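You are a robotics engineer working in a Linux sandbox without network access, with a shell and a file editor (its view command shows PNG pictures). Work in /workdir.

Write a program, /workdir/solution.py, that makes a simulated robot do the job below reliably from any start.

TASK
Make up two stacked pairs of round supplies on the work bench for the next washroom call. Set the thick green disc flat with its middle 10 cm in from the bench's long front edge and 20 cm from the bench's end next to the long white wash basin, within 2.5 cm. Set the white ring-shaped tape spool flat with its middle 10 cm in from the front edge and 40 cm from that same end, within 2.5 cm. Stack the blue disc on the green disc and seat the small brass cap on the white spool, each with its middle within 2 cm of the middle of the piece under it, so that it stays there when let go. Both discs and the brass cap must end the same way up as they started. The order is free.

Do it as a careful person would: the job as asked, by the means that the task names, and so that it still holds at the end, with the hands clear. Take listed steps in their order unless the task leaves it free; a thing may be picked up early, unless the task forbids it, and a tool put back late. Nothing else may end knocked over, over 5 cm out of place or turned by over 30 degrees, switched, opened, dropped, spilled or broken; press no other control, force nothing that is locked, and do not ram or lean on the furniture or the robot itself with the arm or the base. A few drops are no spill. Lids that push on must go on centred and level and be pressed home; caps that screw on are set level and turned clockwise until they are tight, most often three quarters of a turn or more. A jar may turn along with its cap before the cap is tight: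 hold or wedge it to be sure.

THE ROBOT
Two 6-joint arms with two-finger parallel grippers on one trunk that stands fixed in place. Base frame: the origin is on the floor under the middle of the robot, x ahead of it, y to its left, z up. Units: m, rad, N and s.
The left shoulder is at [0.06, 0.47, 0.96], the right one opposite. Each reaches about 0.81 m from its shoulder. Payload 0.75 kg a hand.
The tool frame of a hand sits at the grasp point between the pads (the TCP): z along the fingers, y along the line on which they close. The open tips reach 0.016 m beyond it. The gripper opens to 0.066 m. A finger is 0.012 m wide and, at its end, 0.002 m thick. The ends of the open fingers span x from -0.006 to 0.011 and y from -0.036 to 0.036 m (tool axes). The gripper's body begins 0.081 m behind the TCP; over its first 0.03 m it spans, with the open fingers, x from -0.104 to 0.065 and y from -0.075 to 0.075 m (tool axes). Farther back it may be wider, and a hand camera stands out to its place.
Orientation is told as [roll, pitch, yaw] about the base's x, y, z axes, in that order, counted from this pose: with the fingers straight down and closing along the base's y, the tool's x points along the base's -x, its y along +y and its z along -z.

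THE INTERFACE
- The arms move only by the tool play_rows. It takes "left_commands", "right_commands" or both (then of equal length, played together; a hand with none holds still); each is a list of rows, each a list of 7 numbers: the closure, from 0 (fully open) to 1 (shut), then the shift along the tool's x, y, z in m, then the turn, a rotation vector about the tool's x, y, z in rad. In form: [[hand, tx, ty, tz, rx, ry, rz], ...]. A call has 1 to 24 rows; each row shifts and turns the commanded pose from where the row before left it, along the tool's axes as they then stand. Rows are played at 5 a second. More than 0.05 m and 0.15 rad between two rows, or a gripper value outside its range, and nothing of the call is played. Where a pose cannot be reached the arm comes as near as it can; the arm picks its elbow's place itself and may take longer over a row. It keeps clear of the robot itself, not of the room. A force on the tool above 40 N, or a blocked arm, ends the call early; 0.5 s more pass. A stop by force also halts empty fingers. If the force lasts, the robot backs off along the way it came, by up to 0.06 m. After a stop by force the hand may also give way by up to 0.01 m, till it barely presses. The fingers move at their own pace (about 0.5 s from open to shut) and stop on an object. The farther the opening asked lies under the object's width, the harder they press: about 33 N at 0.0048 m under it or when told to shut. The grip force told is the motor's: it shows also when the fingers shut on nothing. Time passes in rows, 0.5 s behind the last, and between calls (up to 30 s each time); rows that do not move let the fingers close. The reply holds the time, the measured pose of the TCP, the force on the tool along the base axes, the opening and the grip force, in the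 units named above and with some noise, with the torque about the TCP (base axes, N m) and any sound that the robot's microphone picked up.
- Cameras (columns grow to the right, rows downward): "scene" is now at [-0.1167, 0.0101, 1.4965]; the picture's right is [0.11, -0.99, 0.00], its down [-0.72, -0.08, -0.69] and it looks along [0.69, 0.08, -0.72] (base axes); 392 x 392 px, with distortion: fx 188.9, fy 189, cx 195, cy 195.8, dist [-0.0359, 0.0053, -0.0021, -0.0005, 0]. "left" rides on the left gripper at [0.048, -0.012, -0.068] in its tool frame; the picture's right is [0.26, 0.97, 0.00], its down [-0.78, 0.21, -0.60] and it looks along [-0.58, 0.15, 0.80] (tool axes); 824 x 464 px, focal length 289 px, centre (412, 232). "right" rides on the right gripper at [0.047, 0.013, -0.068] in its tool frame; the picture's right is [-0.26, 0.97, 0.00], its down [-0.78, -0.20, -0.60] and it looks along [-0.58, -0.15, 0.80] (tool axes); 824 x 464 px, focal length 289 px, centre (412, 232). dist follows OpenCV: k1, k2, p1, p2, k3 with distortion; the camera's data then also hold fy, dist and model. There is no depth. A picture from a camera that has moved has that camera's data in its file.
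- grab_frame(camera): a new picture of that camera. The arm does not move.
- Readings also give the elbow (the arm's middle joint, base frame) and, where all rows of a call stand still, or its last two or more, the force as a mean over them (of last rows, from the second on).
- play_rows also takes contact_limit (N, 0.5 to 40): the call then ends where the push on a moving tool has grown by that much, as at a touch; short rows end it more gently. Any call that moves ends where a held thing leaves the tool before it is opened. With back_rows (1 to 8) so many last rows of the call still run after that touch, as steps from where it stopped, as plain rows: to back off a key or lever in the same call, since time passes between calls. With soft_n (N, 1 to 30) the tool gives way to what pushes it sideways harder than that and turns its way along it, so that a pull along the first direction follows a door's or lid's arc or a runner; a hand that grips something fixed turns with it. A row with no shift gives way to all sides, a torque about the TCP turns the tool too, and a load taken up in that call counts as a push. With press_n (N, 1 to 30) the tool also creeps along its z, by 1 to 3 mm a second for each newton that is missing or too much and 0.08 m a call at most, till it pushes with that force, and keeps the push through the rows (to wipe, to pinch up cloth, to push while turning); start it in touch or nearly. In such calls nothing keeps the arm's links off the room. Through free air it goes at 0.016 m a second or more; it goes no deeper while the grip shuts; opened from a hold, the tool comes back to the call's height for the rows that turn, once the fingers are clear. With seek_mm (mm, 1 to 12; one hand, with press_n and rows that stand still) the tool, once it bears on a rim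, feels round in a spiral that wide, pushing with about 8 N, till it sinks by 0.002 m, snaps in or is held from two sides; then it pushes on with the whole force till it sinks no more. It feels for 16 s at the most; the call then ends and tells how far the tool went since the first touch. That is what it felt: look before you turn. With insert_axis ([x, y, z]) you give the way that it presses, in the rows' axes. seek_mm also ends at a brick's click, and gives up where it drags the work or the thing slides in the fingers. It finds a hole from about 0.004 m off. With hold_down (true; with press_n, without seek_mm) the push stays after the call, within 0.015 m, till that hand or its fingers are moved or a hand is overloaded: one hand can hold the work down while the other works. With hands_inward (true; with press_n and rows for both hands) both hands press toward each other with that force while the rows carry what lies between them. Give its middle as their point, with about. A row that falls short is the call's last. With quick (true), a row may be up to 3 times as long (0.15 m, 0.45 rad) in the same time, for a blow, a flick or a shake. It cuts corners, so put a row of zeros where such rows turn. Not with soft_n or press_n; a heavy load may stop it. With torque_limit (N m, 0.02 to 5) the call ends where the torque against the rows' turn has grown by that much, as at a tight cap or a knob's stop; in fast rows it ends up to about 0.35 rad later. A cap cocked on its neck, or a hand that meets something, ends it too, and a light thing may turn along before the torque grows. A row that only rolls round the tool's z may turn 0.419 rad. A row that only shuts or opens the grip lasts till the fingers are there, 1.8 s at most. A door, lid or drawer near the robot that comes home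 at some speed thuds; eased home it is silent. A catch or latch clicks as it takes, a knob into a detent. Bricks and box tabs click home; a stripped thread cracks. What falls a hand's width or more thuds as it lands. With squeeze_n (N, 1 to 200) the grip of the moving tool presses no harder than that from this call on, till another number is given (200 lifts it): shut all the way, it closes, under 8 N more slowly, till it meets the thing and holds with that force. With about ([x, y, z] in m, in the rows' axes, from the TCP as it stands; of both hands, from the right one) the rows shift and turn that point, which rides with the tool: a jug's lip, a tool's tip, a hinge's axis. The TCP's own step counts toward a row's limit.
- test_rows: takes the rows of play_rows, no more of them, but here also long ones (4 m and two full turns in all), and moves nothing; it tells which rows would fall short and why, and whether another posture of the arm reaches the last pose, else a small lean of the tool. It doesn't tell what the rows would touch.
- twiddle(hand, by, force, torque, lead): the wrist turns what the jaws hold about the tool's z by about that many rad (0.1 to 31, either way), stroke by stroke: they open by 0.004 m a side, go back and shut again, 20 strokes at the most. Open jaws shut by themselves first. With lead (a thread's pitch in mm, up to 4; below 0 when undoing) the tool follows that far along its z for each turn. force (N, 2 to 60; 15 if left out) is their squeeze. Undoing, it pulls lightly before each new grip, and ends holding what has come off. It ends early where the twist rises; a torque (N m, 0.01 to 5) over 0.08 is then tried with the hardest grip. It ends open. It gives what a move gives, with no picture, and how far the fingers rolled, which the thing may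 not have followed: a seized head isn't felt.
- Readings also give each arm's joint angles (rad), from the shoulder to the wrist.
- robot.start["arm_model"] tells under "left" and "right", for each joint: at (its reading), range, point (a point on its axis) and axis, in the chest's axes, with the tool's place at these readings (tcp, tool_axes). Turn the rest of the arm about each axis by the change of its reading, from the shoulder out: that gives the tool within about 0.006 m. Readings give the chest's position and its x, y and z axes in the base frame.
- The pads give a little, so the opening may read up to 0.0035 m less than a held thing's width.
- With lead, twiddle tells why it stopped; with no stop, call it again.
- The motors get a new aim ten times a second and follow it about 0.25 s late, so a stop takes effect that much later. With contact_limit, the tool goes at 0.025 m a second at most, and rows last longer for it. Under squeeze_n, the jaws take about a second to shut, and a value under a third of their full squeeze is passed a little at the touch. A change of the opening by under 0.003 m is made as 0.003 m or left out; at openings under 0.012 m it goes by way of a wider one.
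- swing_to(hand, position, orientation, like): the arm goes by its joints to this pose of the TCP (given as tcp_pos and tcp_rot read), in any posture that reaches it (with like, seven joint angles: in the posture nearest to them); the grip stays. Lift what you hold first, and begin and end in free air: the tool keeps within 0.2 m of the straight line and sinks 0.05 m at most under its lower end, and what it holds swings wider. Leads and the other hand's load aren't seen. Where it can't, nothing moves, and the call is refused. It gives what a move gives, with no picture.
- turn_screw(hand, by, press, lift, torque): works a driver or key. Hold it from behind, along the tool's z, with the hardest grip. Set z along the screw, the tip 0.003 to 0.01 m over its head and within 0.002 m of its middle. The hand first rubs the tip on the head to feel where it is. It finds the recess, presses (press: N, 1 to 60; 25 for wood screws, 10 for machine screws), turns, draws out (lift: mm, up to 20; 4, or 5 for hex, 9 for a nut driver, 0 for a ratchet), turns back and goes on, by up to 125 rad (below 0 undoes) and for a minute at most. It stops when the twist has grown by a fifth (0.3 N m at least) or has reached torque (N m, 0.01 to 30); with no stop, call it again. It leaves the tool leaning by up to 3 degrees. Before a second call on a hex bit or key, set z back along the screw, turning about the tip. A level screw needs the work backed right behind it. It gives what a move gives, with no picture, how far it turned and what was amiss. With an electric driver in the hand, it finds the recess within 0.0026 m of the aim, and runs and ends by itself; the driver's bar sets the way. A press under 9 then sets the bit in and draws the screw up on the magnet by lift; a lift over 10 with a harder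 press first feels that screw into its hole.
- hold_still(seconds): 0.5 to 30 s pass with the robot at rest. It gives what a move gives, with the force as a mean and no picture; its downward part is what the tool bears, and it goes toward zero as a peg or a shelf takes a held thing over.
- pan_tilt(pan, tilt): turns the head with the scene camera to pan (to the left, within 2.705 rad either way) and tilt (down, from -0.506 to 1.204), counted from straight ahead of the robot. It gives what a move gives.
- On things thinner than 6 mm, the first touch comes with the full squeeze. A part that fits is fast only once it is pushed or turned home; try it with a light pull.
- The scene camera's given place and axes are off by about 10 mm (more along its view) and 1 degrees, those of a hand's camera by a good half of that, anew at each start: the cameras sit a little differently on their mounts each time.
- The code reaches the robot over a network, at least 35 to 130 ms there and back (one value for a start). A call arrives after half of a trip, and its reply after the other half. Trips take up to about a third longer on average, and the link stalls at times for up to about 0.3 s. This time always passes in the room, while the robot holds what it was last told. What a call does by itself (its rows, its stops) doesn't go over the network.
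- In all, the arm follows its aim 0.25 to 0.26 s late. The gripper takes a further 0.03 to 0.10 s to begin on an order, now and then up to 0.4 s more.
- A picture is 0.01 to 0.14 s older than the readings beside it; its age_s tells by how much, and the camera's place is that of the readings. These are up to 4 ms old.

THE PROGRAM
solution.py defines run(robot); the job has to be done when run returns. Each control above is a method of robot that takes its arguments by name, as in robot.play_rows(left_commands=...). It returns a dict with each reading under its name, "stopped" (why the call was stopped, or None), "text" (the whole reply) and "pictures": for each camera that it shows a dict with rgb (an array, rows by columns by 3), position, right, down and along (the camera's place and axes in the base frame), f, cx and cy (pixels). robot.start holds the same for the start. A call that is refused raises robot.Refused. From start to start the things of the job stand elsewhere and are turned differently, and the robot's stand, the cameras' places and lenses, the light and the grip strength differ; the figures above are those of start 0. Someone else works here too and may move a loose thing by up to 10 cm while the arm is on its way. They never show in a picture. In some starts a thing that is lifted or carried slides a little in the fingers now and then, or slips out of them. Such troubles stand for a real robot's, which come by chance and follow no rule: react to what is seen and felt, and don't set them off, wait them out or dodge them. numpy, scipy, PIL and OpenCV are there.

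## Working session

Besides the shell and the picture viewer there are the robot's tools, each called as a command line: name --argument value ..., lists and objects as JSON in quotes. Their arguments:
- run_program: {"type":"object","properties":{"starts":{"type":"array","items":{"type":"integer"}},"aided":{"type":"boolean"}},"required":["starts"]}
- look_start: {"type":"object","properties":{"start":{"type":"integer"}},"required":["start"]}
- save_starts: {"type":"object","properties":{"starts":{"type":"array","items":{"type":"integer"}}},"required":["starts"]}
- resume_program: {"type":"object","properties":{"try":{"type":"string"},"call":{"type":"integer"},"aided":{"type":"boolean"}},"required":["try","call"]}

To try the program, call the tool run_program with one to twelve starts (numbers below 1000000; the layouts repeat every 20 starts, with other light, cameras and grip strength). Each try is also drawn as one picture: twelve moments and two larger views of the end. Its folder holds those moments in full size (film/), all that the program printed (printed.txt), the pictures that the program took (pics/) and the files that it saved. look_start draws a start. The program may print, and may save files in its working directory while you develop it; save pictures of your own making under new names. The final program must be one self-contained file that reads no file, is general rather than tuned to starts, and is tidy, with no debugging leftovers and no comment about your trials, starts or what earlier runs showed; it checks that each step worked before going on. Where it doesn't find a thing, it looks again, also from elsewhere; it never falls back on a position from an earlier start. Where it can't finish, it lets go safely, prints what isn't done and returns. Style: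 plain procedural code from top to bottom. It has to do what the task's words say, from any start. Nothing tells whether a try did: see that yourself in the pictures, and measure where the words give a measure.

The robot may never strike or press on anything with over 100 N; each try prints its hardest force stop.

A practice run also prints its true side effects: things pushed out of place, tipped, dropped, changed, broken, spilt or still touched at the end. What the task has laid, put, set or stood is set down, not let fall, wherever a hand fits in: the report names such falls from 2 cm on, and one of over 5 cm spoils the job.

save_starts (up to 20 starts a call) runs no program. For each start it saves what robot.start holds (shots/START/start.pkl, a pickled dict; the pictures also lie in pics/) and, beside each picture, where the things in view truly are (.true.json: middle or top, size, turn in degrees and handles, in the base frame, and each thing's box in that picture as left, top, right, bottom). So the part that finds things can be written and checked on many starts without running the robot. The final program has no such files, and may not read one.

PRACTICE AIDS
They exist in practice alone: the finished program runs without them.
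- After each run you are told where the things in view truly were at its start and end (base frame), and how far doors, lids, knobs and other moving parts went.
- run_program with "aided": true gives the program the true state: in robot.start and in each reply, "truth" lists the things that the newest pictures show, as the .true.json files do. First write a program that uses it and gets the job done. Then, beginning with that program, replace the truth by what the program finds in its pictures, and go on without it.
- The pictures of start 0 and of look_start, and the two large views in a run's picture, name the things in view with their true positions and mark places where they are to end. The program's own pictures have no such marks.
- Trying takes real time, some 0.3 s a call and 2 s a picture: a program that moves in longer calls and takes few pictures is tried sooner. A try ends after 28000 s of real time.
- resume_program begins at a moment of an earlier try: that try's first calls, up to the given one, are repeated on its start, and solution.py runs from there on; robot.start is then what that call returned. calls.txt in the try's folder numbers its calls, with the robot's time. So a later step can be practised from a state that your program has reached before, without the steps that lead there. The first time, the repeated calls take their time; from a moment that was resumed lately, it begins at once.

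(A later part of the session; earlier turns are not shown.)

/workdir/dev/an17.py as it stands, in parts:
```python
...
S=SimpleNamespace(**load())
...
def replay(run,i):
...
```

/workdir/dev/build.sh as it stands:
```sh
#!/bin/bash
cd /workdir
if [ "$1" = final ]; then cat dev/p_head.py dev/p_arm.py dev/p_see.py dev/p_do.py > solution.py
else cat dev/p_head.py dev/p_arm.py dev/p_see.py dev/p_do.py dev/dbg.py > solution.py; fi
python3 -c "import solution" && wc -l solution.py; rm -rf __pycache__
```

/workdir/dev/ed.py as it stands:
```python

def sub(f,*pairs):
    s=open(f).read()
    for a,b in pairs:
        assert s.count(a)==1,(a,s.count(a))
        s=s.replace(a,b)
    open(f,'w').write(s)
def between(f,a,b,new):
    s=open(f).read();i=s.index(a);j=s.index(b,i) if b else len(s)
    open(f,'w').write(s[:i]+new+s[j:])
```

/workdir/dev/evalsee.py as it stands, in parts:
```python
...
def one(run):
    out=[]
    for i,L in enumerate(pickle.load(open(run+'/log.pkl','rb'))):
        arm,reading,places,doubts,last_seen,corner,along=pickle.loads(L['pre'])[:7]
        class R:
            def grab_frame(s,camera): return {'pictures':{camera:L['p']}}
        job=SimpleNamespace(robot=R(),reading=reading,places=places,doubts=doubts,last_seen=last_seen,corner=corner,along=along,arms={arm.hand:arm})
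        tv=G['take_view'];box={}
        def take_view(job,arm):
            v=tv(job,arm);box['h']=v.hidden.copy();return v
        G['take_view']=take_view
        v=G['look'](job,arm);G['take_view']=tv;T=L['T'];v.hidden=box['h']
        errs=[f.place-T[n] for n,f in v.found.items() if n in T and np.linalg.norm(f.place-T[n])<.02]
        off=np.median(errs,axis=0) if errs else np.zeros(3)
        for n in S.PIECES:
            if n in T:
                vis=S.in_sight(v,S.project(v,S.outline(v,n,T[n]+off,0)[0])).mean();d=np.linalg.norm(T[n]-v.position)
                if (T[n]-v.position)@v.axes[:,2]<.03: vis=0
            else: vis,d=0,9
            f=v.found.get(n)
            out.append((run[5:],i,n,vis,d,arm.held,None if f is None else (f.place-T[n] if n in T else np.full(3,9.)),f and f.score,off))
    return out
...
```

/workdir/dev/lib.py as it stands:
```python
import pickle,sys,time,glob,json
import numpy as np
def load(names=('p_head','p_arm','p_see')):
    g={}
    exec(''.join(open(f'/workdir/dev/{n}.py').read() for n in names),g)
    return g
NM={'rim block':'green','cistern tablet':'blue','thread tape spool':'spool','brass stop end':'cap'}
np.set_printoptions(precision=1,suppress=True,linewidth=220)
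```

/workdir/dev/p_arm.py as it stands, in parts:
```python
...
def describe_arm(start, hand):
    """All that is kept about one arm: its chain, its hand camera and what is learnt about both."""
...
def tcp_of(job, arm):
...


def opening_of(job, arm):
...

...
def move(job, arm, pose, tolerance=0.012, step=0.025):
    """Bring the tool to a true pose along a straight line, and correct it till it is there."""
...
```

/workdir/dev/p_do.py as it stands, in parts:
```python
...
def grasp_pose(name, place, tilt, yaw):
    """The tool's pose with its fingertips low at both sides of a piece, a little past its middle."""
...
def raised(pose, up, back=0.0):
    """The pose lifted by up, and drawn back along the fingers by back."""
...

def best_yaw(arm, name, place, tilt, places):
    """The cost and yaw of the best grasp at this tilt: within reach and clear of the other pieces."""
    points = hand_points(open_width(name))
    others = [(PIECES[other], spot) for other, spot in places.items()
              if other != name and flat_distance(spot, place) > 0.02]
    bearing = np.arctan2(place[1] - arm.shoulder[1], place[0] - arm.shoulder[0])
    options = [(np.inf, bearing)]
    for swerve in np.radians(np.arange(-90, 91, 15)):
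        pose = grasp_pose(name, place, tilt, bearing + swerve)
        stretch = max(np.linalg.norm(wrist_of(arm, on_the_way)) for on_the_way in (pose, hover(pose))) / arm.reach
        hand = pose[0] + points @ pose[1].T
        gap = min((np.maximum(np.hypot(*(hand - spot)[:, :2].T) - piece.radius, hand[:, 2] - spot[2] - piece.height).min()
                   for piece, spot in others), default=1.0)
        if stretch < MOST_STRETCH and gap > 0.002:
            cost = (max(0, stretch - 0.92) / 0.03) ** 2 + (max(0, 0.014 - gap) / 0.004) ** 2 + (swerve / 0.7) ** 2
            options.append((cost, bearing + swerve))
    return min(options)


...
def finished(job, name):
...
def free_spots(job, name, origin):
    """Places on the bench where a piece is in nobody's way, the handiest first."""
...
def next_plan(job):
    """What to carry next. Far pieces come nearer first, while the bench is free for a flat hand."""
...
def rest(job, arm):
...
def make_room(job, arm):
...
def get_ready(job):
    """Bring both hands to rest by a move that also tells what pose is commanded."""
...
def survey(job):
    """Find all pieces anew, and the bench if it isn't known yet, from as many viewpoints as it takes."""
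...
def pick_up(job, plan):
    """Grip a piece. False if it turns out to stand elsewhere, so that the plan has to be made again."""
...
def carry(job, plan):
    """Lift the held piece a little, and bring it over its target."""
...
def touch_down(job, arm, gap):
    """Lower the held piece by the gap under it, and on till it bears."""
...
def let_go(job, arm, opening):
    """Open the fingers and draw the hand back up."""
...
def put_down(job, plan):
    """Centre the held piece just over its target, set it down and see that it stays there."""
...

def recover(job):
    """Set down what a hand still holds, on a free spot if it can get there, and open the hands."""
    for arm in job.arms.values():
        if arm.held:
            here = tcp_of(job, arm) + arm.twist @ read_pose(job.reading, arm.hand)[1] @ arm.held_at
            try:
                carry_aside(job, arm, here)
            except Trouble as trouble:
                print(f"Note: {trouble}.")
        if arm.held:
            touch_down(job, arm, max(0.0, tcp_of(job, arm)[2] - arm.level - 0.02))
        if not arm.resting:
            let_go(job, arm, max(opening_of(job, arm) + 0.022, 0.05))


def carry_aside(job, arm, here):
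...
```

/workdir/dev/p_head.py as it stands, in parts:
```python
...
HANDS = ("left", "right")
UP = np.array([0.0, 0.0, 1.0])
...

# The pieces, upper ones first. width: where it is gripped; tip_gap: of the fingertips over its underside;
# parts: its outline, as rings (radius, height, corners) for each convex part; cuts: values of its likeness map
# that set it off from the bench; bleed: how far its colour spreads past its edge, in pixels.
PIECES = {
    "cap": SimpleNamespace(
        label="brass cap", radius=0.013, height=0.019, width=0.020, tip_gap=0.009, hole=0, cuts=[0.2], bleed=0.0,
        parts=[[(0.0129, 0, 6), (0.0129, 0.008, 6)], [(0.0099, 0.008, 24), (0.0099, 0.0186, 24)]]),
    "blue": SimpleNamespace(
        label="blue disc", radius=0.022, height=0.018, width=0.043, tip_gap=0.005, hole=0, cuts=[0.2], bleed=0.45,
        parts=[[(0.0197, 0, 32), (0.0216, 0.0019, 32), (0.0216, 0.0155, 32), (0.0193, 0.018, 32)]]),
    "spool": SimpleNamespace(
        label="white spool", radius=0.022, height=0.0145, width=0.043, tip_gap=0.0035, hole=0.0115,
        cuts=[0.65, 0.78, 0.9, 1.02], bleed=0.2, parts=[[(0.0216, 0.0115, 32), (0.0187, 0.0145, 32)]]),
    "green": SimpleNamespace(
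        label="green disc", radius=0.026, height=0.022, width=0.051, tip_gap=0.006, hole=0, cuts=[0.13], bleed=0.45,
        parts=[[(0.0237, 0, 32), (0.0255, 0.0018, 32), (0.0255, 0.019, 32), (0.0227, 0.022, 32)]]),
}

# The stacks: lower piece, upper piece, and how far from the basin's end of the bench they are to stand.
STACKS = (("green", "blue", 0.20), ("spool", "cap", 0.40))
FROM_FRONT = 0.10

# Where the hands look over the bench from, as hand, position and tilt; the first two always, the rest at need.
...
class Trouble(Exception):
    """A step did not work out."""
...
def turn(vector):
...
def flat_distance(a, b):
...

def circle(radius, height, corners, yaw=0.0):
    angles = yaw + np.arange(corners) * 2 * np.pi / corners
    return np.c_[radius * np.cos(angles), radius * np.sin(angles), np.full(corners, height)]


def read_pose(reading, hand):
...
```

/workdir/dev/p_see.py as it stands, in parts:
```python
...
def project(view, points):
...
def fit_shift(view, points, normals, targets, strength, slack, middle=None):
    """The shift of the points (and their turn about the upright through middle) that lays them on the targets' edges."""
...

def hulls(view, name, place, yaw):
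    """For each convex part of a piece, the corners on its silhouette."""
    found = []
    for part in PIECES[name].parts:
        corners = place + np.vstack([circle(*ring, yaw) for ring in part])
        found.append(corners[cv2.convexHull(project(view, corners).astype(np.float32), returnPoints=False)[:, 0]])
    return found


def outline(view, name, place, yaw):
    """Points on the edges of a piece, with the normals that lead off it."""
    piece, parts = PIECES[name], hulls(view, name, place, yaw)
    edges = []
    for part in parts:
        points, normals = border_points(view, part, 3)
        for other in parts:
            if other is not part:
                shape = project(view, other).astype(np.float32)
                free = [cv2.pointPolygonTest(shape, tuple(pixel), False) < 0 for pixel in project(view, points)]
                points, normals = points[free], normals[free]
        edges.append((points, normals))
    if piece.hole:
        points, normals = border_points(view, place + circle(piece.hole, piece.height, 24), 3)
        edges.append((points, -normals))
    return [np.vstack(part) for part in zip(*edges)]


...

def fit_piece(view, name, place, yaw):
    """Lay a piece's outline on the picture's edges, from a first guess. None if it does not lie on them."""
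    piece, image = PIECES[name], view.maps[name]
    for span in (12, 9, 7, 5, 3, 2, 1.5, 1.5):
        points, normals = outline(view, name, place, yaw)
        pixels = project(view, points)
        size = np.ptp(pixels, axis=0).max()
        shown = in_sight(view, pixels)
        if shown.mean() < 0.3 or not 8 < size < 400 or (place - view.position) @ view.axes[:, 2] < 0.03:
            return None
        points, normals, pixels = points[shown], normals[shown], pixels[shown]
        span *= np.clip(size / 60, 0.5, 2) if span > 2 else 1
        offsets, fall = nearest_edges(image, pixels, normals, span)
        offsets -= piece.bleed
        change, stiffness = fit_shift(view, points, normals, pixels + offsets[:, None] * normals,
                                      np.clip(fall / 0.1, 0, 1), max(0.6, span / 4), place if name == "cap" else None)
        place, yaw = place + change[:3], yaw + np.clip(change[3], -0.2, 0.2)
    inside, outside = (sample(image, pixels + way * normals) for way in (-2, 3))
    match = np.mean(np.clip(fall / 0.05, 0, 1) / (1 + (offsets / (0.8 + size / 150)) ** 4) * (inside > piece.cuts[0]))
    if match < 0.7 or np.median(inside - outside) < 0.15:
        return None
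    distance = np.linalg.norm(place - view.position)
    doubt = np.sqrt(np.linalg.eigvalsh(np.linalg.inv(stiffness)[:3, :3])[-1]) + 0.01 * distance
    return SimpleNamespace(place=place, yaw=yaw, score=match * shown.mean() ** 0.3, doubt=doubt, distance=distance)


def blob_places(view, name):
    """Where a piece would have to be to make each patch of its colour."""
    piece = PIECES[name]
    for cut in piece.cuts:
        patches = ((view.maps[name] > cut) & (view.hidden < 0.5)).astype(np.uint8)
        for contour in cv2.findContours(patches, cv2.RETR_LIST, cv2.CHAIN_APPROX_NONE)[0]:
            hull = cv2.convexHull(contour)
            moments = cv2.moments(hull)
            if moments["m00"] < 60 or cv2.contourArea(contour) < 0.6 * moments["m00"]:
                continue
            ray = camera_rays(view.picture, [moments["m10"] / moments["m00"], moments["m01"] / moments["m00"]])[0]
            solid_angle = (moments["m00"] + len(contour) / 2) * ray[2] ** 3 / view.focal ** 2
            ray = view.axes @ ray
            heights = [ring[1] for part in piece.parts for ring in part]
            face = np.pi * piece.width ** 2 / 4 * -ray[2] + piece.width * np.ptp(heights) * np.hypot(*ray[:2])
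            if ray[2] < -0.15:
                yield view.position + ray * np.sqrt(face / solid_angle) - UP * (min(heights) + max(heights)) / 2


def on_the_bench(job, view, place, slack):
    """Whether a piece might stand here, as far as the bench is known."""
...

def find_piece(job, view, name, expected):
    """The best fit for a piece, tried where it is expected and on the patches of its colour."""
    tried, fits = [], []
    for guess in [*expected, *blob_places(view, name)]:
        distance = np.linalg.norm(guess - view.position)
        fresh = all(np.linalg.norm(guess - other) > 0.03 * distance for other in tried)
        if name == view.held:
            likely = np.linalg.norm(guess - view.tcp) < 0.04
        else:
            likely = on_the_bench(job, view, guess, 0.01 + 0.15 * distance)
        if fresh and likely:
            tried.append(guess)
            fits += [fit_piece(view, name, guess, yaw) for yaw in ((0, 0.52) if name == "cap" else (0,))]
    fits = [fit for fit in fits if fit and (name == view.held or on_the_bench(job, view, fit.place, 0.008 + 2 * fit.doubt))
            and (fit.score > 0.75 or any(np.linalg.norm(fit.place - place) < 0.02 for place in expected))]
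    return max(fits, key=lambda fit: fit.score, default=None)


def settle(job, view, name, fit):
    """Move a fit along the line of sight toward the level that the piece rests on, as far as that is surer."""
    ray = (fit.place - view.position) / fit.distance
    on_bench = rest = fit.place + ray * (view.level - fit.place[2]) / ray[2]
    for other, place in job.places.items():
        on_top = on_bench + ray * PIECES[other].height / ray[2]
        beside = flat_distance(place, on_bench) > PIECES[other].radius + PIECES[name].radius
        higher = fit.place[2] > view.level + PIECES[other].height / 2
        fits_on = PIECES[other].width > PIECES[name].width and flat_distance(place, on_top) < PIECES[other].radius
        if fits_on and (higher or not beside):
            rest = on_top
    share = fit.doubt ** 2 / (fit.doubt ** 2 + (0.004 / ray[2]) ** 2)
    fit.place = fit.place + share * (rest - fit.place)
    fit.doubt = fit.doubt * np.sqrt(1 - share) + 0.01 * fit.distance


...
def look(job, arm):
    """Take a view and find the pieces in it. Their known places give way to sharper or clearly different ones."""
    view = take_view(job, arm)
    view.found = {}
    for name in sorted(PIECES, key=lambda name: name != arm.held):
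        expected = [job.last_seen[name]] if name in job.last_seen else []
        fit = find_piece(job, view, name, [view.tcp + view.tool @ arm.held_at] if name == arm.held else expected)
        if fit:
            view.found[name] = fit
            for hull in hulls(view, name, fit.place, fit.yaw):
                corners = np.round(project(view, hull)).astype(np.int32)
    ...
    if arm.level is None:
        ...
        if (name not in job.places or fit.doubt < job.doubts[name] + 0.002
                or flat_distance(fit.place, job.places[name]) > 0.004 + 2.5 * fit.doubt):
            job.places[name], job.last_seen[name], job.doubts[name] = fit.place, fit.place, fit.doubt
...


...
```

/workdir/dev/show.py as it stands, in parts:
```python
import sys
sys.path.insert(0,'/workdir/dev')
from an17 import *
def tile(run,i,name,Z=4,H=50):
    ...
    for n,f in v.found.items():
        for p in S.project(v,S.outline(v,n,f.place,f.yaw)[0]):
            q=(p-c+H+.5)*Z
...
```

View /tmp/c.png

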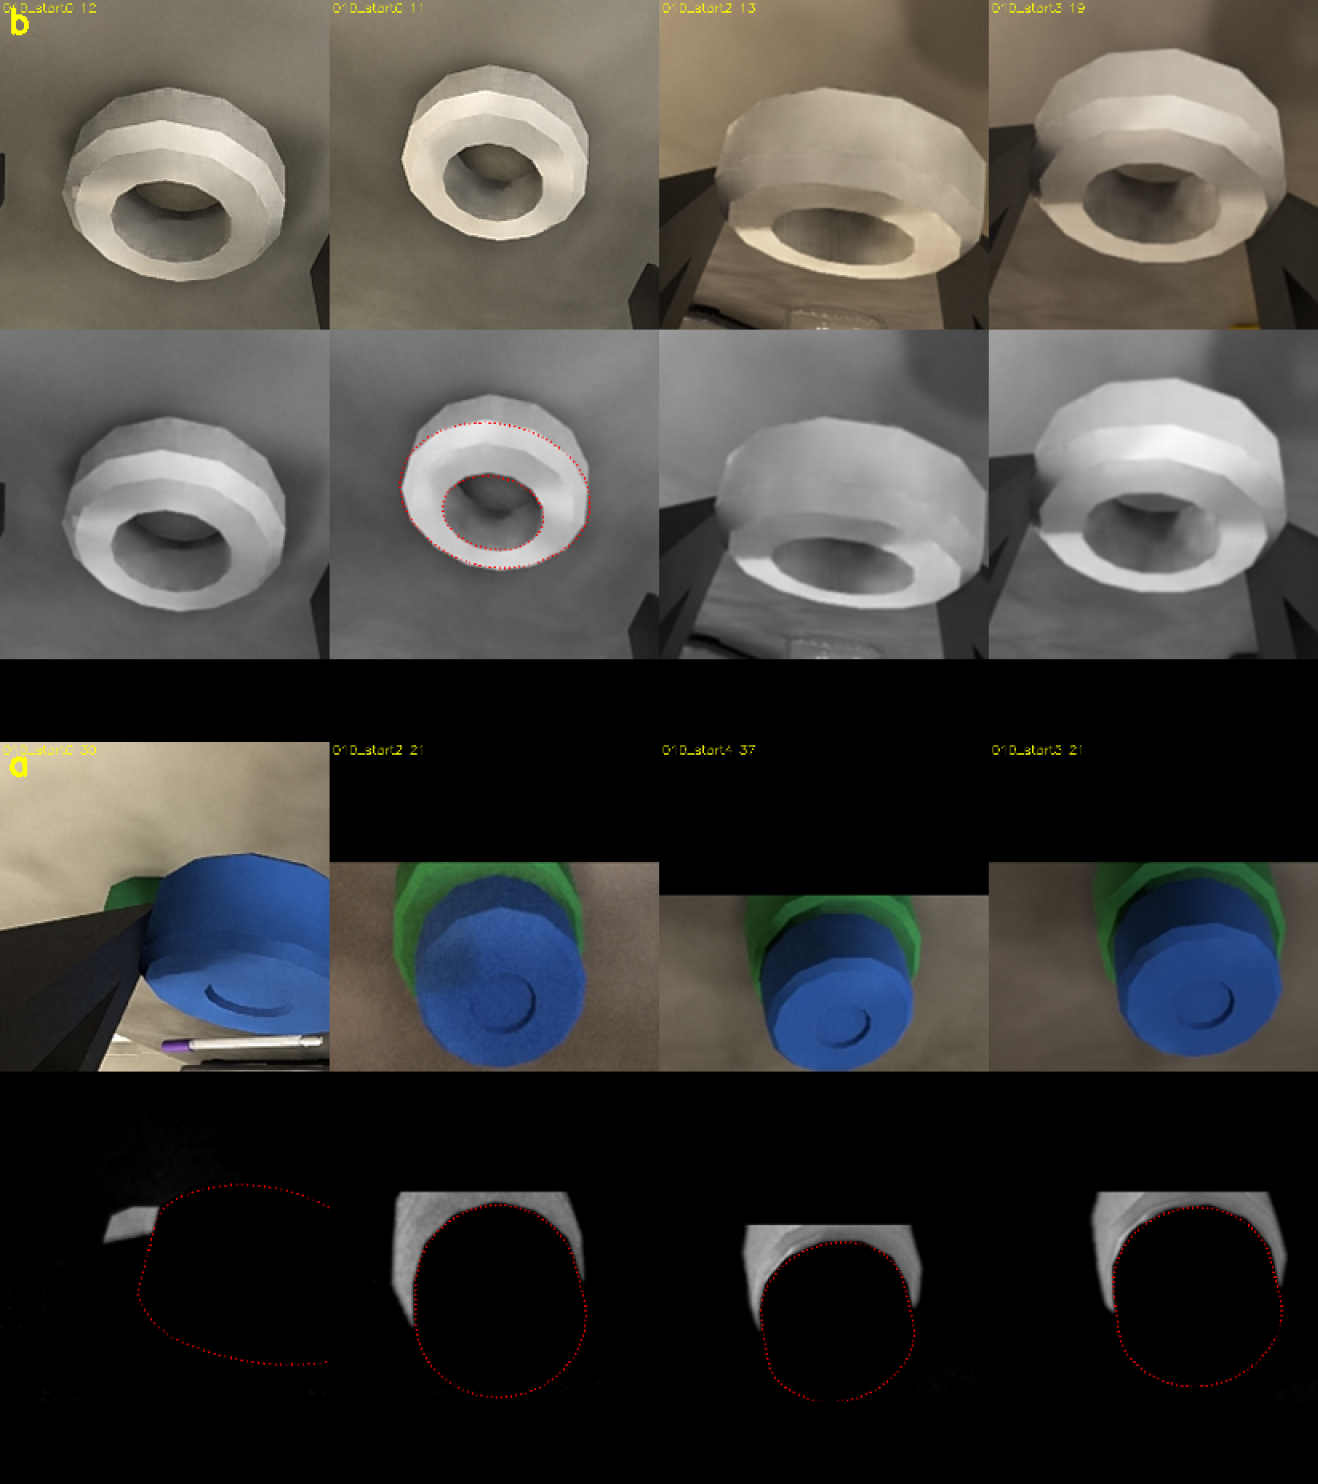

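```bash
cd /workdir; python3 - <<'E'
import sys;sys.path.insert(0,'dev')
from ed import *
between('dev/p_head.py','# The pieces, upper ones first.','# The stacks:','''# The pieces, upper ones first. width: where it is gripped; tip_gap: of the fingertips over its underside;
# shapes: the outlines it may show, each made of convex parts, each of rings (radius, height, corners, yaw);
# cuts: values of its likeness map that set it off from the bench; bleed: how far its colour spreads, in pixels.
PIECES = {
    "cap": SimpleNamespace(
        label="brass cap", radius=0.013, height=0.019, width=0.020, tip_gap=0.009, hole=0, cuts=[0.2], bleed=0.0,
        shapes=[[[(0.0129, 0, 6, yaw), (0.0129, 0.008, 6, yaw)], [(0.0099, 0.008, 24), (0.0099, 0.0186, 24)]]
                for yaw in (0, 0.52)]),
    "blue": SimpleNamespace(
        label="blue disc", radius=0.022, height=0.018, width=0.043, tip_gap=0.005, hole=0, cuts=[0.2], bleed=0.45,
        shapes=[[[(0.0197, 0), (0.0216, 0.0019), (0.0216, 0.0155), (0.0193, 0.018)]]]),
    "spool": SimpleNamespace(
        label="white spool", radius=0.022, height=0.0145, width=0.043, tip_gap=0.0035, hole=0.0115,
        cuts=[0.65, 0.78, 0.9, 1.02], bleed=0.2,
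        shapes=[[[(0.0216, 0.0115), (0.0187, 0.0145)]],
                [[(0.0187, 0), (0.0216, 0.003), (0.0216, 0.0115), (0.0187, 0.0145)]]]),
    "green": SimpleNamespace(
        label="green disc", radius=0.026, height=0.022, width=0.051, tip_gap=0.006, hole=0, cuts=[0.13], bleed=0.45,
        shapes=[[[(0.0237, 0), (0.0255, 0.0018), (0.0255, 0.019), (0.0227, 0.022)]]]),
}

''')
sub('dev/p_head.py',("def circle(radius, height, corners, yaw=0.0):","def circle(radius, height, corners=32, yaw=0.0):"),
("[(0.0099, 0.008, 24), (0.0099, 0.0186, 24)]","[(0.0099, 0.008), (0.0099, 0.0186)]"))
sub('dev/p_see.py',
("""def hulls(view, name, place, yaw):
    \"\"\"For each convex part of a piece, the corners on its silhouette.\"\"\"
    found = []
    for part in PIECES[name].parts:
        corners = place + np.vstack([circle(*ring, yaw) for ring in part])
""","""def hulls(view, shape, place, yaw):
    \"\"\"For each convex part of a shape, the corners on its silhouette.\"\"\"
    found = []
    for part in shape:
        corners = place + np.vstack([circle(*ring) for ring in part]) @ turn(yaw * UP).T
"""),
("def outline(view, name, place, yaw):","def outline(view, name, shape, place, yaw):"),
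("piece, parts = PIECES[name], hulls(view, name, place, yaw)","piece, parts = PIECES[name], hulls(view, shape, place, yaw)"),
("""                shape = project(view, other).astype(np.float32)
                free = [cv2.pointPolygonTest(shape, tuple(pixel), False)""","""                polygon = project(view, other).astype(np.float32)
                free = [cv2.pointPolygonTest(polygon, tuple(pixel), False)"""),
("circle(piece.hole, piece.height, 24)","circle(piece.hole, piece.height)"),
("def fit_piece(view, name, place, yaw):","def fit_piece(view, name, shape, place):"),
("    piece, image = PIECES[name], view.maps[name]\n","    piece, image, yaw = PIECES[name], view.maps[name], 0.0\n"),
("points, normals = outline(view, name, place, yaw)","points, normals = outline(view, name, shape, place, yaw)"),
("    return SimpleNamespace(place=place, yaw=yaw, score=match * shown.mean() ** 0.3, doubt=doubt, distance=distance)",
 "    return SimpleNamespace(place=place, shape=shape, yaw=yaw, score=match * shown.mean() ** 0.3, doubt=doubt,\n                           distance=distance)"),
("for part in piece.parts for ring in part]","for part in piece.shapes[0] for ring in part]"),
("""[fit_piece(view, name, guess, yaw) for yaw in ((0, 0.52) if name == "cap" else (0,))]""","[fit_piece(view, name, shape, guess) for shape in PIECES[name].shapes]"),
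("for hull in hulls(view, name, fit.place, fit.yaw):","for hull in hulls(view, fit.shape, fit.place, fit.yaw):"),
("""                or flat_distance(fit.place, job.places[name]) > 0.004 + 2.5 * fit.doubt):""",
"""                or fit.doubt < 0.008 and flat_distance(fit.place, job.places[name]) > 0.004 + 2.5 * fit.doubt):"""))
for f in('dev/an17.py','dev/show.py'): sub(f,("S.outline(v,n,f.place,f.yaw)","S.outline(v,n,f.shape,f.place,f.yaw)"))
sub('dev/evalsee.py',("S.outline(v,n,T[n]+off,0)","S.outline(v,n,S.PIECES[n].shapes[0],T[n]+off,0)"),("f and f.score,off))","f and f.score,off,f and S.PIECES[n].shapes.index(f.shape),f and (f.place-v.position)/f.distance))"))
E
time python3 dev/evalsee.py '009*' '010*'; grep -B4 -A1 "slipped" runs/010_start3/trace.txt runs/010_start9/trace.txt | cut -c1-220
```

```text
cap 0.22 127 miss 2 score pct [67. 78. 88.] 0:35 4:34
cap 0.5 101 miss 0 score pct [81. 86. 94.] 
blue 0.22 167 miss 1 score pct [76. 85. 96.] 3:13h
blue 0.5 111 miss 10 score pct [72. 87. 97.] 8:35 10:28 3:37 5:23 7:22 7:23 7:25 7:26 9:27 9:31
spool 0.22 172 miss 4 score pct [76. 80. 91.] 0:12 0:35 4:34 6:24
spool 0.5 113 miss 9 score pct [60. 74. 99.] 0:33 0:36 0:37 0:38 4:32 4:33 4:35 4:37 6:34
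green 0.22 158 miss 5 score pct [70. 77. 90.] 11:12 0:30 2:21 4:37 5:21
green 0.5 140 miss 21 score pct [74. 81. 86.] 11:38 8:35 1:20 10:15 10:28 2:23 3:37 3:38 4:18 5:23 6:19 6:20 7:13 7:22 7:23 7:25 7:26 9:18 9:27 9:28 9:31
WRONG 009_start11 32 cap vis 0.17 d 0.38 blue [ 20.6 100.1 -18. ] 0.77
WRONG 009_start11 33 cap vis 1.00 d 0.42 None [ 2.9 24.3 -4.8] 0.92
WRONG 010_start0 7 cap vis 0.51 d 0.37 green [16.8 52.6 -6.3] 0.80
WRONG 010_start0 8 cap vis 0.56 d 0.37 green [15.  53.7 -5.6] 0.79
WRONG 010_start0 9 cap vis 1.00 d 0.40 None [ 7.5 19.4 -3.9] 0.93
WRONG 010_start0 9 spool vis 0.93 d 0.55 None [  3.3 -12.4   3.1] 0.90
WRONG 010_start0 14 cap vis 1.00 d 0.59 None [ 6.2  8.1 -3.6] 0.91
WRONG 010_start0 33 cap vis 1.00 d 0.25 None [ 8.6 11.7 -3.5] 0.98
WRONG 010_start0 34 cap vis 1.00 d 0.22 None [10.5 14.2 -1.7] 0.89
WRONG 010_start0 36 cap vis 1.00 d 0.25 blue [ 8.4 15.3 -1.4] 0.82
WRONG 010_start0 37 cap vis 1.00 d 0.25 blue [ 9.5 15.7 -1.5] 0.82
WRONG 010_start0 38 cap vis 1.00 d 0.29 None [ 7.4 14.4 -3. ] 0.92
WRONG 010_start0 39 cap vis 1.00 d 0.31 None [ 5.9 12.  -4.6] 0.96
WRONG 010_start9 12 cap vis 0.68 d 0.34 green [ 3.6 16.1  2.1] 0.85
WRONG 010_start9 25 cap vis 0.97 d 0.34 blue [ 1.8 16.   3.5] 0.85
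runs/010_start3/trace.txt-   85.3 move l [596.3  76.4 900.7] trim err [0.1 1.1 1. ] elb 0.89 F [-2.0, 3.0, -9.8] op 0.0421  
runs/010_start3/trace.txt-   87.3 move l [546.6  22.1 900.8]  err [ 0.   0.8 -2.9] elb 0.95 F [23.1, -21.8, -0.9] op 0.0428  
runs/010_start3/trace.txt-        LOOK 13 l tw [-2.8  0.5  2.1] eye 0.99  |green [601 -62 859][ 2 -1 -1] 0.80 d5
runs/010_start3/trace.txt-   89.6 move l [546.6  22.1 886.8] trim err [-0.8 -0.3 12.1] elb 0.95 F [-3.2, 2.9, 0.0] op 0.0 stopped in row 1 (left hand): the held thing left the tool; the comman 
runs/010_start3/trace.txt:PRINT Note: the blue disc slipped out of the left hand.
runs/010_start3/trace.txt-        opening 0.05 0.0504 0.1 [-1.   1.1 -1.3] 
--
runs/010_start3/trace.txt-        opening 0 0.0418 19.1 [ 1.7  1.2 -0.1] 
runs/010_start3/trace.txt-  167.1 move r [542.3  12.8 917.3]  err [ -0.1  -0.7 -15.9] elb 0.91 F [16.1, 15.5, -4.6] op 0.0418  
runs/010_start3/trace.txt-  168.5 move r [542.3  12.8 917.3]  err [ -1.5   0.1 -10.4] elb 0.91 F [10.3, 10.6, -6.1] op 0.0418  
runs/010_start3/trace.txt-  170.8 move r [542.3  12.8 917.3] trim err [0.7 0.7 6.6] elb 0.86 F [3.8, 5.2, 1.0] op 0.013 stopped in row 4 (right hand): the held thing left the tool; the comma 
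runs/010_start3/trace.txt:PRINT Note: the blue disc slipped out of the right hand.
runs/010_start3/trace.txt-        opening 0.05 0.05 0.1 [0.7 0.4 0.3] 
--
runs/010_start9/trace.txt-   53.2 move l [656.   36.  902.5]  err [-0.3  0.3 -6.2] elb 0.70 F [7.8, -5.2, -7.3] op 0.0418  
runs/010_start9/trace.txt-      dq [ -1.2 -24.3  20.9] lag [60.8  9.5 -2.9] rise [16.9 -1.  -0.7] fall [59.8 10.1  4.5]
runs/010_start9/trace.txt-   54.2 move l [656.   36.  902.5] trim err [ 1.  -0.4  2.4] elb 0.67 F [0.2, 0.7, -9.6] op 0.0418  
runs/010_start9/trace.txt-   59.0 move l [544.7  27.5 903.6]  err [-0.2 -0.4  4. ] elb 1.36 F [1.9, -3.2, 0.1] op 0.0 stopped in row 15 (left hand): the held thing left the tool; the comma 
runs/010_start9/trace.txt:PRINT Note: the blue disc slipped out of the left hand.
runs/010_start9/trace.txt-        opening 0.05 0.0502 0.1 [-0.1  0.  -0.1] 
real	4m14.840s
user	7m50.529s
sys	0m3.484s
```

```bash
cd /workdir; cat > dev/an19.py <<'E'
import sys
sys.path.insert(0,'/workdir/dev')
import lib,an17,pickle,numpy as np
from types import SimpleNamespace
src=''.join(open(f'/workdir/dev/{n}.py').read() for n in('p_head','p_arm','p_see'))
src=src.replace("    if match < 0.7 or","    print(name,PIECES[name].shapes.index(shape),place*1e3,'match %.2f'%match,'contrast %.2f'%np.median(inside-outside),'fall %.2f off %.2f in %.2f'%(np.mean(np.clip(fall / 0.05, 0, 1)),np.mean(1/(1 + (offsets / (0.8 + size / 150)) ** 4)),np.mean(inside > piece.cuts[0])),'size %.0f shown %.2f'%(size,shown.mean()))\n    if match < 0.7 or")
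G={};exec(src,G);an17.S=SimpleNamespace(**G)
for a in sys.argv[1:]:
    print(a,{k:v*1e3 for k,v in an17.replay(a.split(':')[0],int(a.split(':')[1]))[3].items()})
E
python3 dev/an19.py 010_start0:12 010_start3:13;  python3 dev/show.py blue 100 010_start3:12 010_start3:13 010_start7:22 010_start9:27
```

```text
spool 0 [594.4 423.8 865.8] match 0.70 contrast 0.29 fall 0.99 off 0.78 in 0.82 size 139 shown 1.00
spool 1 [595.5 423.8 865.2] match 0.58 contrast 0.29 fall 1.00 off 0.78 in 0.65 size 137 shown 1.00
spool 0 [594.4 423.8 865.8] match 0.70 contrast 0.29 fall 0.99 off 0.78 in 0.82 size 139 shown 1.00
spool 1 [595.5 423.8 865.2] match 0.58 contrast 0.29 fall 1.00 off 0.78 in 0.65 size 137 shown 1.00
spool 0 [551.9 492.4 842.5] match 0.11 contrast 0.00 fall 0.12 off 0.88 in 1.00 size 254 shown 0.77
spool 1 [550.9 489.3 845.2] match 0.11 contrast 0.01 fall 0.12 off 0.90 in 1.00 size 270 shown 0.75
010_start0:12 {'green': array([601., -63., 860.]), 'spool': array([592., 421., 860.]), 'blue': array([615.,  74., 860.]), 'cap': array([582., 268., 860.])}
blue 0 [549.6  19.  870.3] match 0.19 contrast 0.01 fall 0.38 off 0.71 in 0.57 size 156 shown 0.85
cap 0 [842.4 191.4 844.4] match 0.56 contrast 0.29 fall 0.72 off 0.68 in 1.00 size 51 shown 0.98
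cap 1 [841.2 191.3 844.6] match 0.55 contrast 0.29 fall 0.72 off 0.68 in 1.00 size 52 shown 1.00
spool 0 [ 887.9 -200.1  821.1] match 0.33 contrast 0.49 fall 0.75 off 0.34 in 0.79 size 24 shown 1.00
spool 1 [654.2 -60.4 873.5] match 0.17 contrast 0.01 fall 0.51 off 0.44 in 0.37 size 60 shown 1.00
spool 0 [486.7 -88.5 876.8] match 0.35 contrast 0.02 fall 0.48 off 0.84 in 0.79 size 226 shown 0.55
spool 1 [486.  -77.6 879.4] match 0.26 contrast 0.01 fall 0.42 off 0.89 in 0.74 size 262 shown 0.52
spool 0 [511.1  -1.5 872.6] match 0.12 contrast 0.00 fall 0.17 off 0.83 in 0.90 size 220 shown 0.79
spool 1 [511.5  -2.9 870.9] match 0.15 contrast 0.00 fall 0.19 off 0.84 in 0.92 size 221 shown 0.76
spool 0 [482.8 -65.9 855.1] match 0.21 contrast 0.01 fall 0.37 off 0.83 in 0.65 size 234 shown 0.63
spool 1 [ 479.7 -105.9  839.2] match 0.21 contrast 0.01 fall 0.36 off 0.78 in 0.64 size 190 shown 0.67
spool 0 [ 888.  -199.5  821.1] match 0.33 contrast 0.49 fall 0.75 off 0.34 in 0.79 size 24 shown 1.00
spool 1 [654.6 -60.5 873.4] match 0.17 contrast 0.01 fall 0.51 off 0.44 in 0.37 size 60 shown 1.00
spool 0 [486.7 -88.1 876.9] match 0.35 contrast 0.02 fall 0.47 off 0.84 in 0.79 size 226 shown 0.55
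spool 1 [ 486.6 -182.7  854.5] match 0.38 contrast 0.09 fall 0.61 off 0.73 in 0.81 size 142 shown 0.69
spool 0 [511.1  -1.6 872.5] match 0.12 contrast 0.00 fall 0.17 off 0.84 in 0.90 size 220 shown 0.79
spool 1 [510.8  -2.1 873.4] match 0.15 contrast 0.00 fall 0.19 off 0.83 in 0.92 size 228 shown 0.75
spool 0 [ 895.9 -205.7  819.3] match 0.31 contrast 0.45 fall 0.74 off 0.33 in 0.79 size 24 shown 1.00
spool 1 [1120.4 -350.9  769.9] match 0.43 contrast 0.51 fall 0.73 off 0.44 in 0.75 size 16 shown 1.00
spool 0 [486.7 -88.1 876.9] match 0.35 contrast 0.02 fall 0.47 off 0.84 in 0.79 size 226 shown 0.55
spool 1 [ 495.9 -183.1  852. ] match 0.28 contrast 0.01 fall 0.47 off 0.61 in 0.78 size 130 shown 0.86
spool 0 [503.5   7.3 882.9] match 0.11 contrast 0.01 fall 0.20 off 0.91 in 0.75 size 305 shown 0.72
spool 1 [503.6   6.3 882.3] match 0.12 contrast 0.00 fall 0.21 off 0.92 in 0.75 size 309 shown 0.71
spool 0 [ 896.8 -206.6  818.9] match 0.34 contrast 0.50 fall 0.75 off 0.35 in 0.79 size 23 shown 1.00
spool 1 [1147.4 -350.3  762.9] match 0.46 contrast 0.56 fall 0.73 off 0.49 in 0.75 size 16 shown 1.00
spool 0 [521.  -42.6 833.7] match 0.11 contrast 0.00 fall 0.20 off 0.69 in 0.90 size 130 shown 0.91
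spool 1 [521.2 -42.2 832.5] match 0.12 contrast 0.01 fall 0.19 off 0.71 in 0.91 size 134 shown 0.82
green 0 [601.2 -61.8 859.4] match 0.97 contrast 0.30 fall 1.00 off 0.97 in 0.98 size 93 shown 0.52
green 0 [601.2 -61.8 859.4] match 0.97 contrast 0.30 fall 1.00 off 0.97 in 0.98 size 93 shown 0.52
010_start3:13 {'green': array([599., -61., 860.]), 'spool': array([553., 407., 860.]), 'blue': array([547.,  21., 860.]), 'cap': array([549., 272., 860.])}
```

View /tmp/a.png

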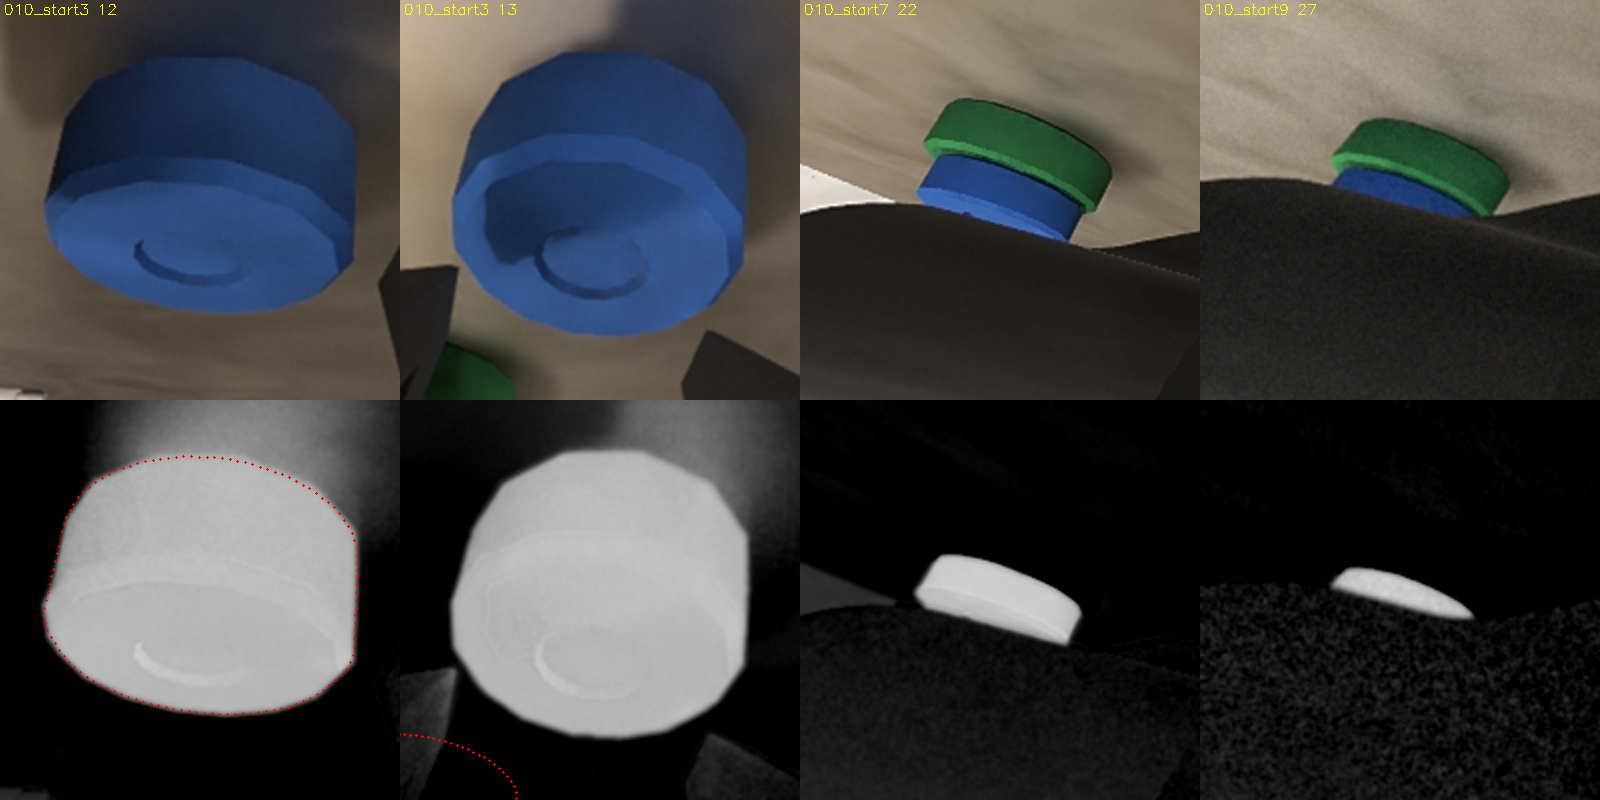

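```bash
cd /workdir; python3 - <<'E'
import sys;sys.path.insert(0,'dev')
from ed import *
sub('dev/p_see.py',
("""        offsets -= piece.bleed
        change, stiffness = fit_shift(view, points, normals, pixels + offsets[:, None] * normals,
""","""        if np.median(fall) < 0.03:
            return None
        offsets -= piece.bleed
        change, stiffness = fit_shift(view, points, normals, pixels + offsets[:, None] * normals,
"""),
("""    match = np.mean(np.clip(fall / 0.05, 0, 1) / (1 + (offsets / (0.8 + size / 150)) ** 4) * (inside > piece.cuts[0]))
    if match < 0.7 or""","""    on_edge = np.clip(fall / 0.05, 0, 1) / (1 + (offsets / (0.8 + size / 150)) ** 4)
    match = np.mean(on_edge * (inside > 0.8 * piece.cuts[0]))
    if match < 0.62 or"""))
between('dev/p_see.py','def find_piece(','def settle(','''def find_piece(job, view, name, expected):
    """The best fit for a piece, tried where it is expected and on the patches of its colour."""
    def likely(place, slack):
        if name == view.held:
            return np.linalg.norm(place - view.tcp) < 0.04
        return on_the_bench(job, view, place, slack)

    tried = []
    for guess in [*expected, *blob_places(view, name)]:
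        distance = np.linalg.norm(guess - view.position)
        if likely(guess, 0.01 + 0.15 * distance) and all(np.linalg.norm(guess - old) > 0.03 * distance for old in tried):
            tried.append(guess)
    fits = [fit_piece(view, name, shape, guess) for guess in tried for shape in PIECES[name].shapes]
    fits = [fit for fit in fits if fit and likely(fit.place, 0.008 + 2 * fit.doubt)
            and (fit.score > 0.75 or any(np.linalg.norm(fit.place - place) < 0.02 for place in expected))]
    return max(fits, key=lambda fit: fit.score, default=None)


''')
between('dev/p_do.py','def recover(job):',None,'''def carry_aside(job, arm):
    """Bring the held piece to a free spot and set it down there."""
    axes = arm.twist @ read_pose(job.reading, arm.hand)[1]
    tilt, yaw = np.arccos(-axes[2, 2]), np.arctan2(axes[1, 2], axes[0, 2])
    for spot in free_spots(job, arm.held, tcp_of(job, arm) + axes @ arm.held_at):
        cost, yaw_down = best_yaw(arm, arm.held, spot, tilt, job.places)
        if cost < 6:
            plan = SimpleNamespace(arm=arm, name=arm.held, target=spot, tilt=tilt, yaw_up=yaw, yaw_down=yaw_down,
                                   support=None, final=False)
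            carry(job, plan)
            put_down(job, plan)
            return


def free_hands(job):
    """Set down what a hand still holds, on a free spot if it can get there, and draw the open hands up."""
    for arm in job.arms.values():
        if arm.held:
            try:
                carry_aside(job, arm)
            except Trouble as trouble:
                print(f"Note: {trouble}.")
        if arm.held:
            touch_down(job, arm, max(0.0, tcp_of(job, arm)[2] - arm.level - 0.02))
        if not arm.resting:
            let_go(job, arm, max(opening_of(job, arm) + 0.022, 0.05))


def inspect(job, lower, upper):
    """Look at a stack afresh from close by, and from its sides if that does not show both of its pieces."""
    place = job.places.pop(lower) + UP * PIECES[lower].height
    del job.places[upper]
    arm = min(job.arms.values(), key=lambda arm: flat_distance(place, arm.shoulder))
    make_room(job, arm)
    for swerve in (0, 0.4, -0.4):
        move(job, arm, raised(grasp_pose(upper, place, 0.6, bearing_of(arm, place) + swerve), 0.02, 0.08))
        look(job, arm)
        if lower in job.places and upper in job.places:
            return
    raise Trouble(f"the {PIECES[upper].label} is not to be seen on the {PIECES[lower].label}")


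def left_over(job):
    return [piece.label for name, piece in PIECES.items() if not (job.goals and finished(job, name))]


def work(job):
    """Carry piece after piece, till a fresh look shows that all is in place or that nothing more can be done."""
    lost = True
    for _ in range(30):
        try:
            if lost:
                free_hands(job)
                survey(job)
            surveyed, lost = lost, False
            plan = next_plan(job)
            if plan:
                if pick_up(job, plan):
                    carry(job, plan)
                    put_down(job, plan)
                    job.asides[plan.name] += not plan.final
            elif not left_over(job):
                for lower, upper, _ in STACKS:
                    inspect(job, lower, upper)
                if not left_over(job):
                    return
            elif surveyed:
                return
            else:
                lost = True
        except (Trouble, job.robot.Refused) as trouble:
            print(f"Note: {trouble}.")
            lost = True


def run(robot):
    job = SimpleNamespace(
        robot=robot, reading=robot.start, arms={hand: describe_arm(robot.start, hand) for hand in HANDS},
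        places={}, doubts={}, last_seen={}, front_points=[], end_points=[], corner=None, along=None, goals={},
        asides=dict.fromkeys(PIECES, 0), set_down=set())
    try:
        get_ready(job)
        work(job)
        free_hands(job)
        for arm in job.arms.values():
            rest(job, arm)
    except (Trouble, robot.Refused) as trouble:
        print(f"Stopped: {trouble}.")
    print(f"Not in place: {', '.join(left_over(job))}." if left_over(job) else "Both stacks are in place.")
''')
sub('dev/p_do.py',("    bearing = np.arctan2(place[1] - arm.shoulder[1], place[0] - arm.shoulder[0])\n    options","    bearing = bearing_of(arm, place)\n    options"),
("def best_yaw(","""def bearing_of(arm, place):
    return np.arctan2(place[1] - arm.shoulder[1], place[0] - arm.shoulder[0])


def best_yaw("""))
E
dev/build.sh; time python3 dev/evalsee.py '009*' '010*'
```

```text
1142 solution.py
cap 0.22 126 miss 2 score pct [68. 81. 89.] 0:35 4:34
cap 0.5 101 miss 0 score pct [84. 88. 95.] 
blue 0.22 167 miss 1 score pct [77. 85. 96.] 3:13h
blue 0.5 111 miss 6 score pct [66. 85. 97.] 3:37 5:23 7:23 7:26 9:27 9:31
spool 0.22 172 miss 2 score pct [75. 81. 92.] 0:35 6:24
spool 0.5 114 miss 8 score pct [66. 78. 99.] 0:33 0:36 0:38 4:32 4:33 4:35 4:37 6:34
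green 0.22 158 miss 5 score pct [70. 77. 90.] 11:12 0:30 2:21 4:37 5:21
green 0.5 140 miss 17 score pct [74. 81. 86.] 11:38 1:20 10:15 2:23 3:37 3:38 4:18 5:23 6:19 6:20 7:13 7:23 7:26 9:18 9:27 9:28 9:31
WRONG 009_start11 32 cap vis 0.17 d 0.38 blue [ 20.6 100.1 -18. ] 0.77
WRONG 009_start11 33 cap vis 1.00 d 0.42 None [ 2.9 23.9 -4.7] 0.95
WRONG 010_start0 7 cap vis 0.51 d 0.37 green [16.6 51.8 -6.1] 0.83
WRONG 010_start0 8 cap vis 0.56 d 0.37 green [15.  53.7 -5.6] 0.79
WRONG 010_start0 9 cap vis 1.00 d 0.40 None [ 7.5 19.4 -3.9] 0.93
WRONG 010_start0 9 spool vis 0.93 d 0.55 None [  3.3 -12.4   3.1] 0.90
WRONG 010_start0 14 cap vis 1.00 d 0.59 None [ 6.2  8.1 -3.6] 0.91
WRONG 010_start0 33 cap vis 1.00 d 0.25 None [ 8.6 11.7 -3.5] 0.98
WRONG 010_start0 34 cap vis 1.00 d 0.22 None [10.5 14.2 -1.7] 0.89
WRONG 010_start0 36 cap vis 1.00 d 0.25 blue [ 8.4 15.3 -1.4] 0.87
WRONG 010_start0 38 cap vis 1.00 d 0.29 None [ 7.4 14.4 -3. ] 0.92
WRONG 010_start0 39 cap vis 1.00 d 0.31 None [ 5.9 12.  -4.6] 0.96
WRONG 010_start9 12 cap vis 0.68 d 0.34 green [ 3.6 16.1  2.1] 0.85
WRONG 010_start9 25 cap vis 0.97 d 0.34 blue [ 1.8 16.   3.5] 0.91
real	2m36.634s
user	4m55.830s
sys	0m2.095s
```

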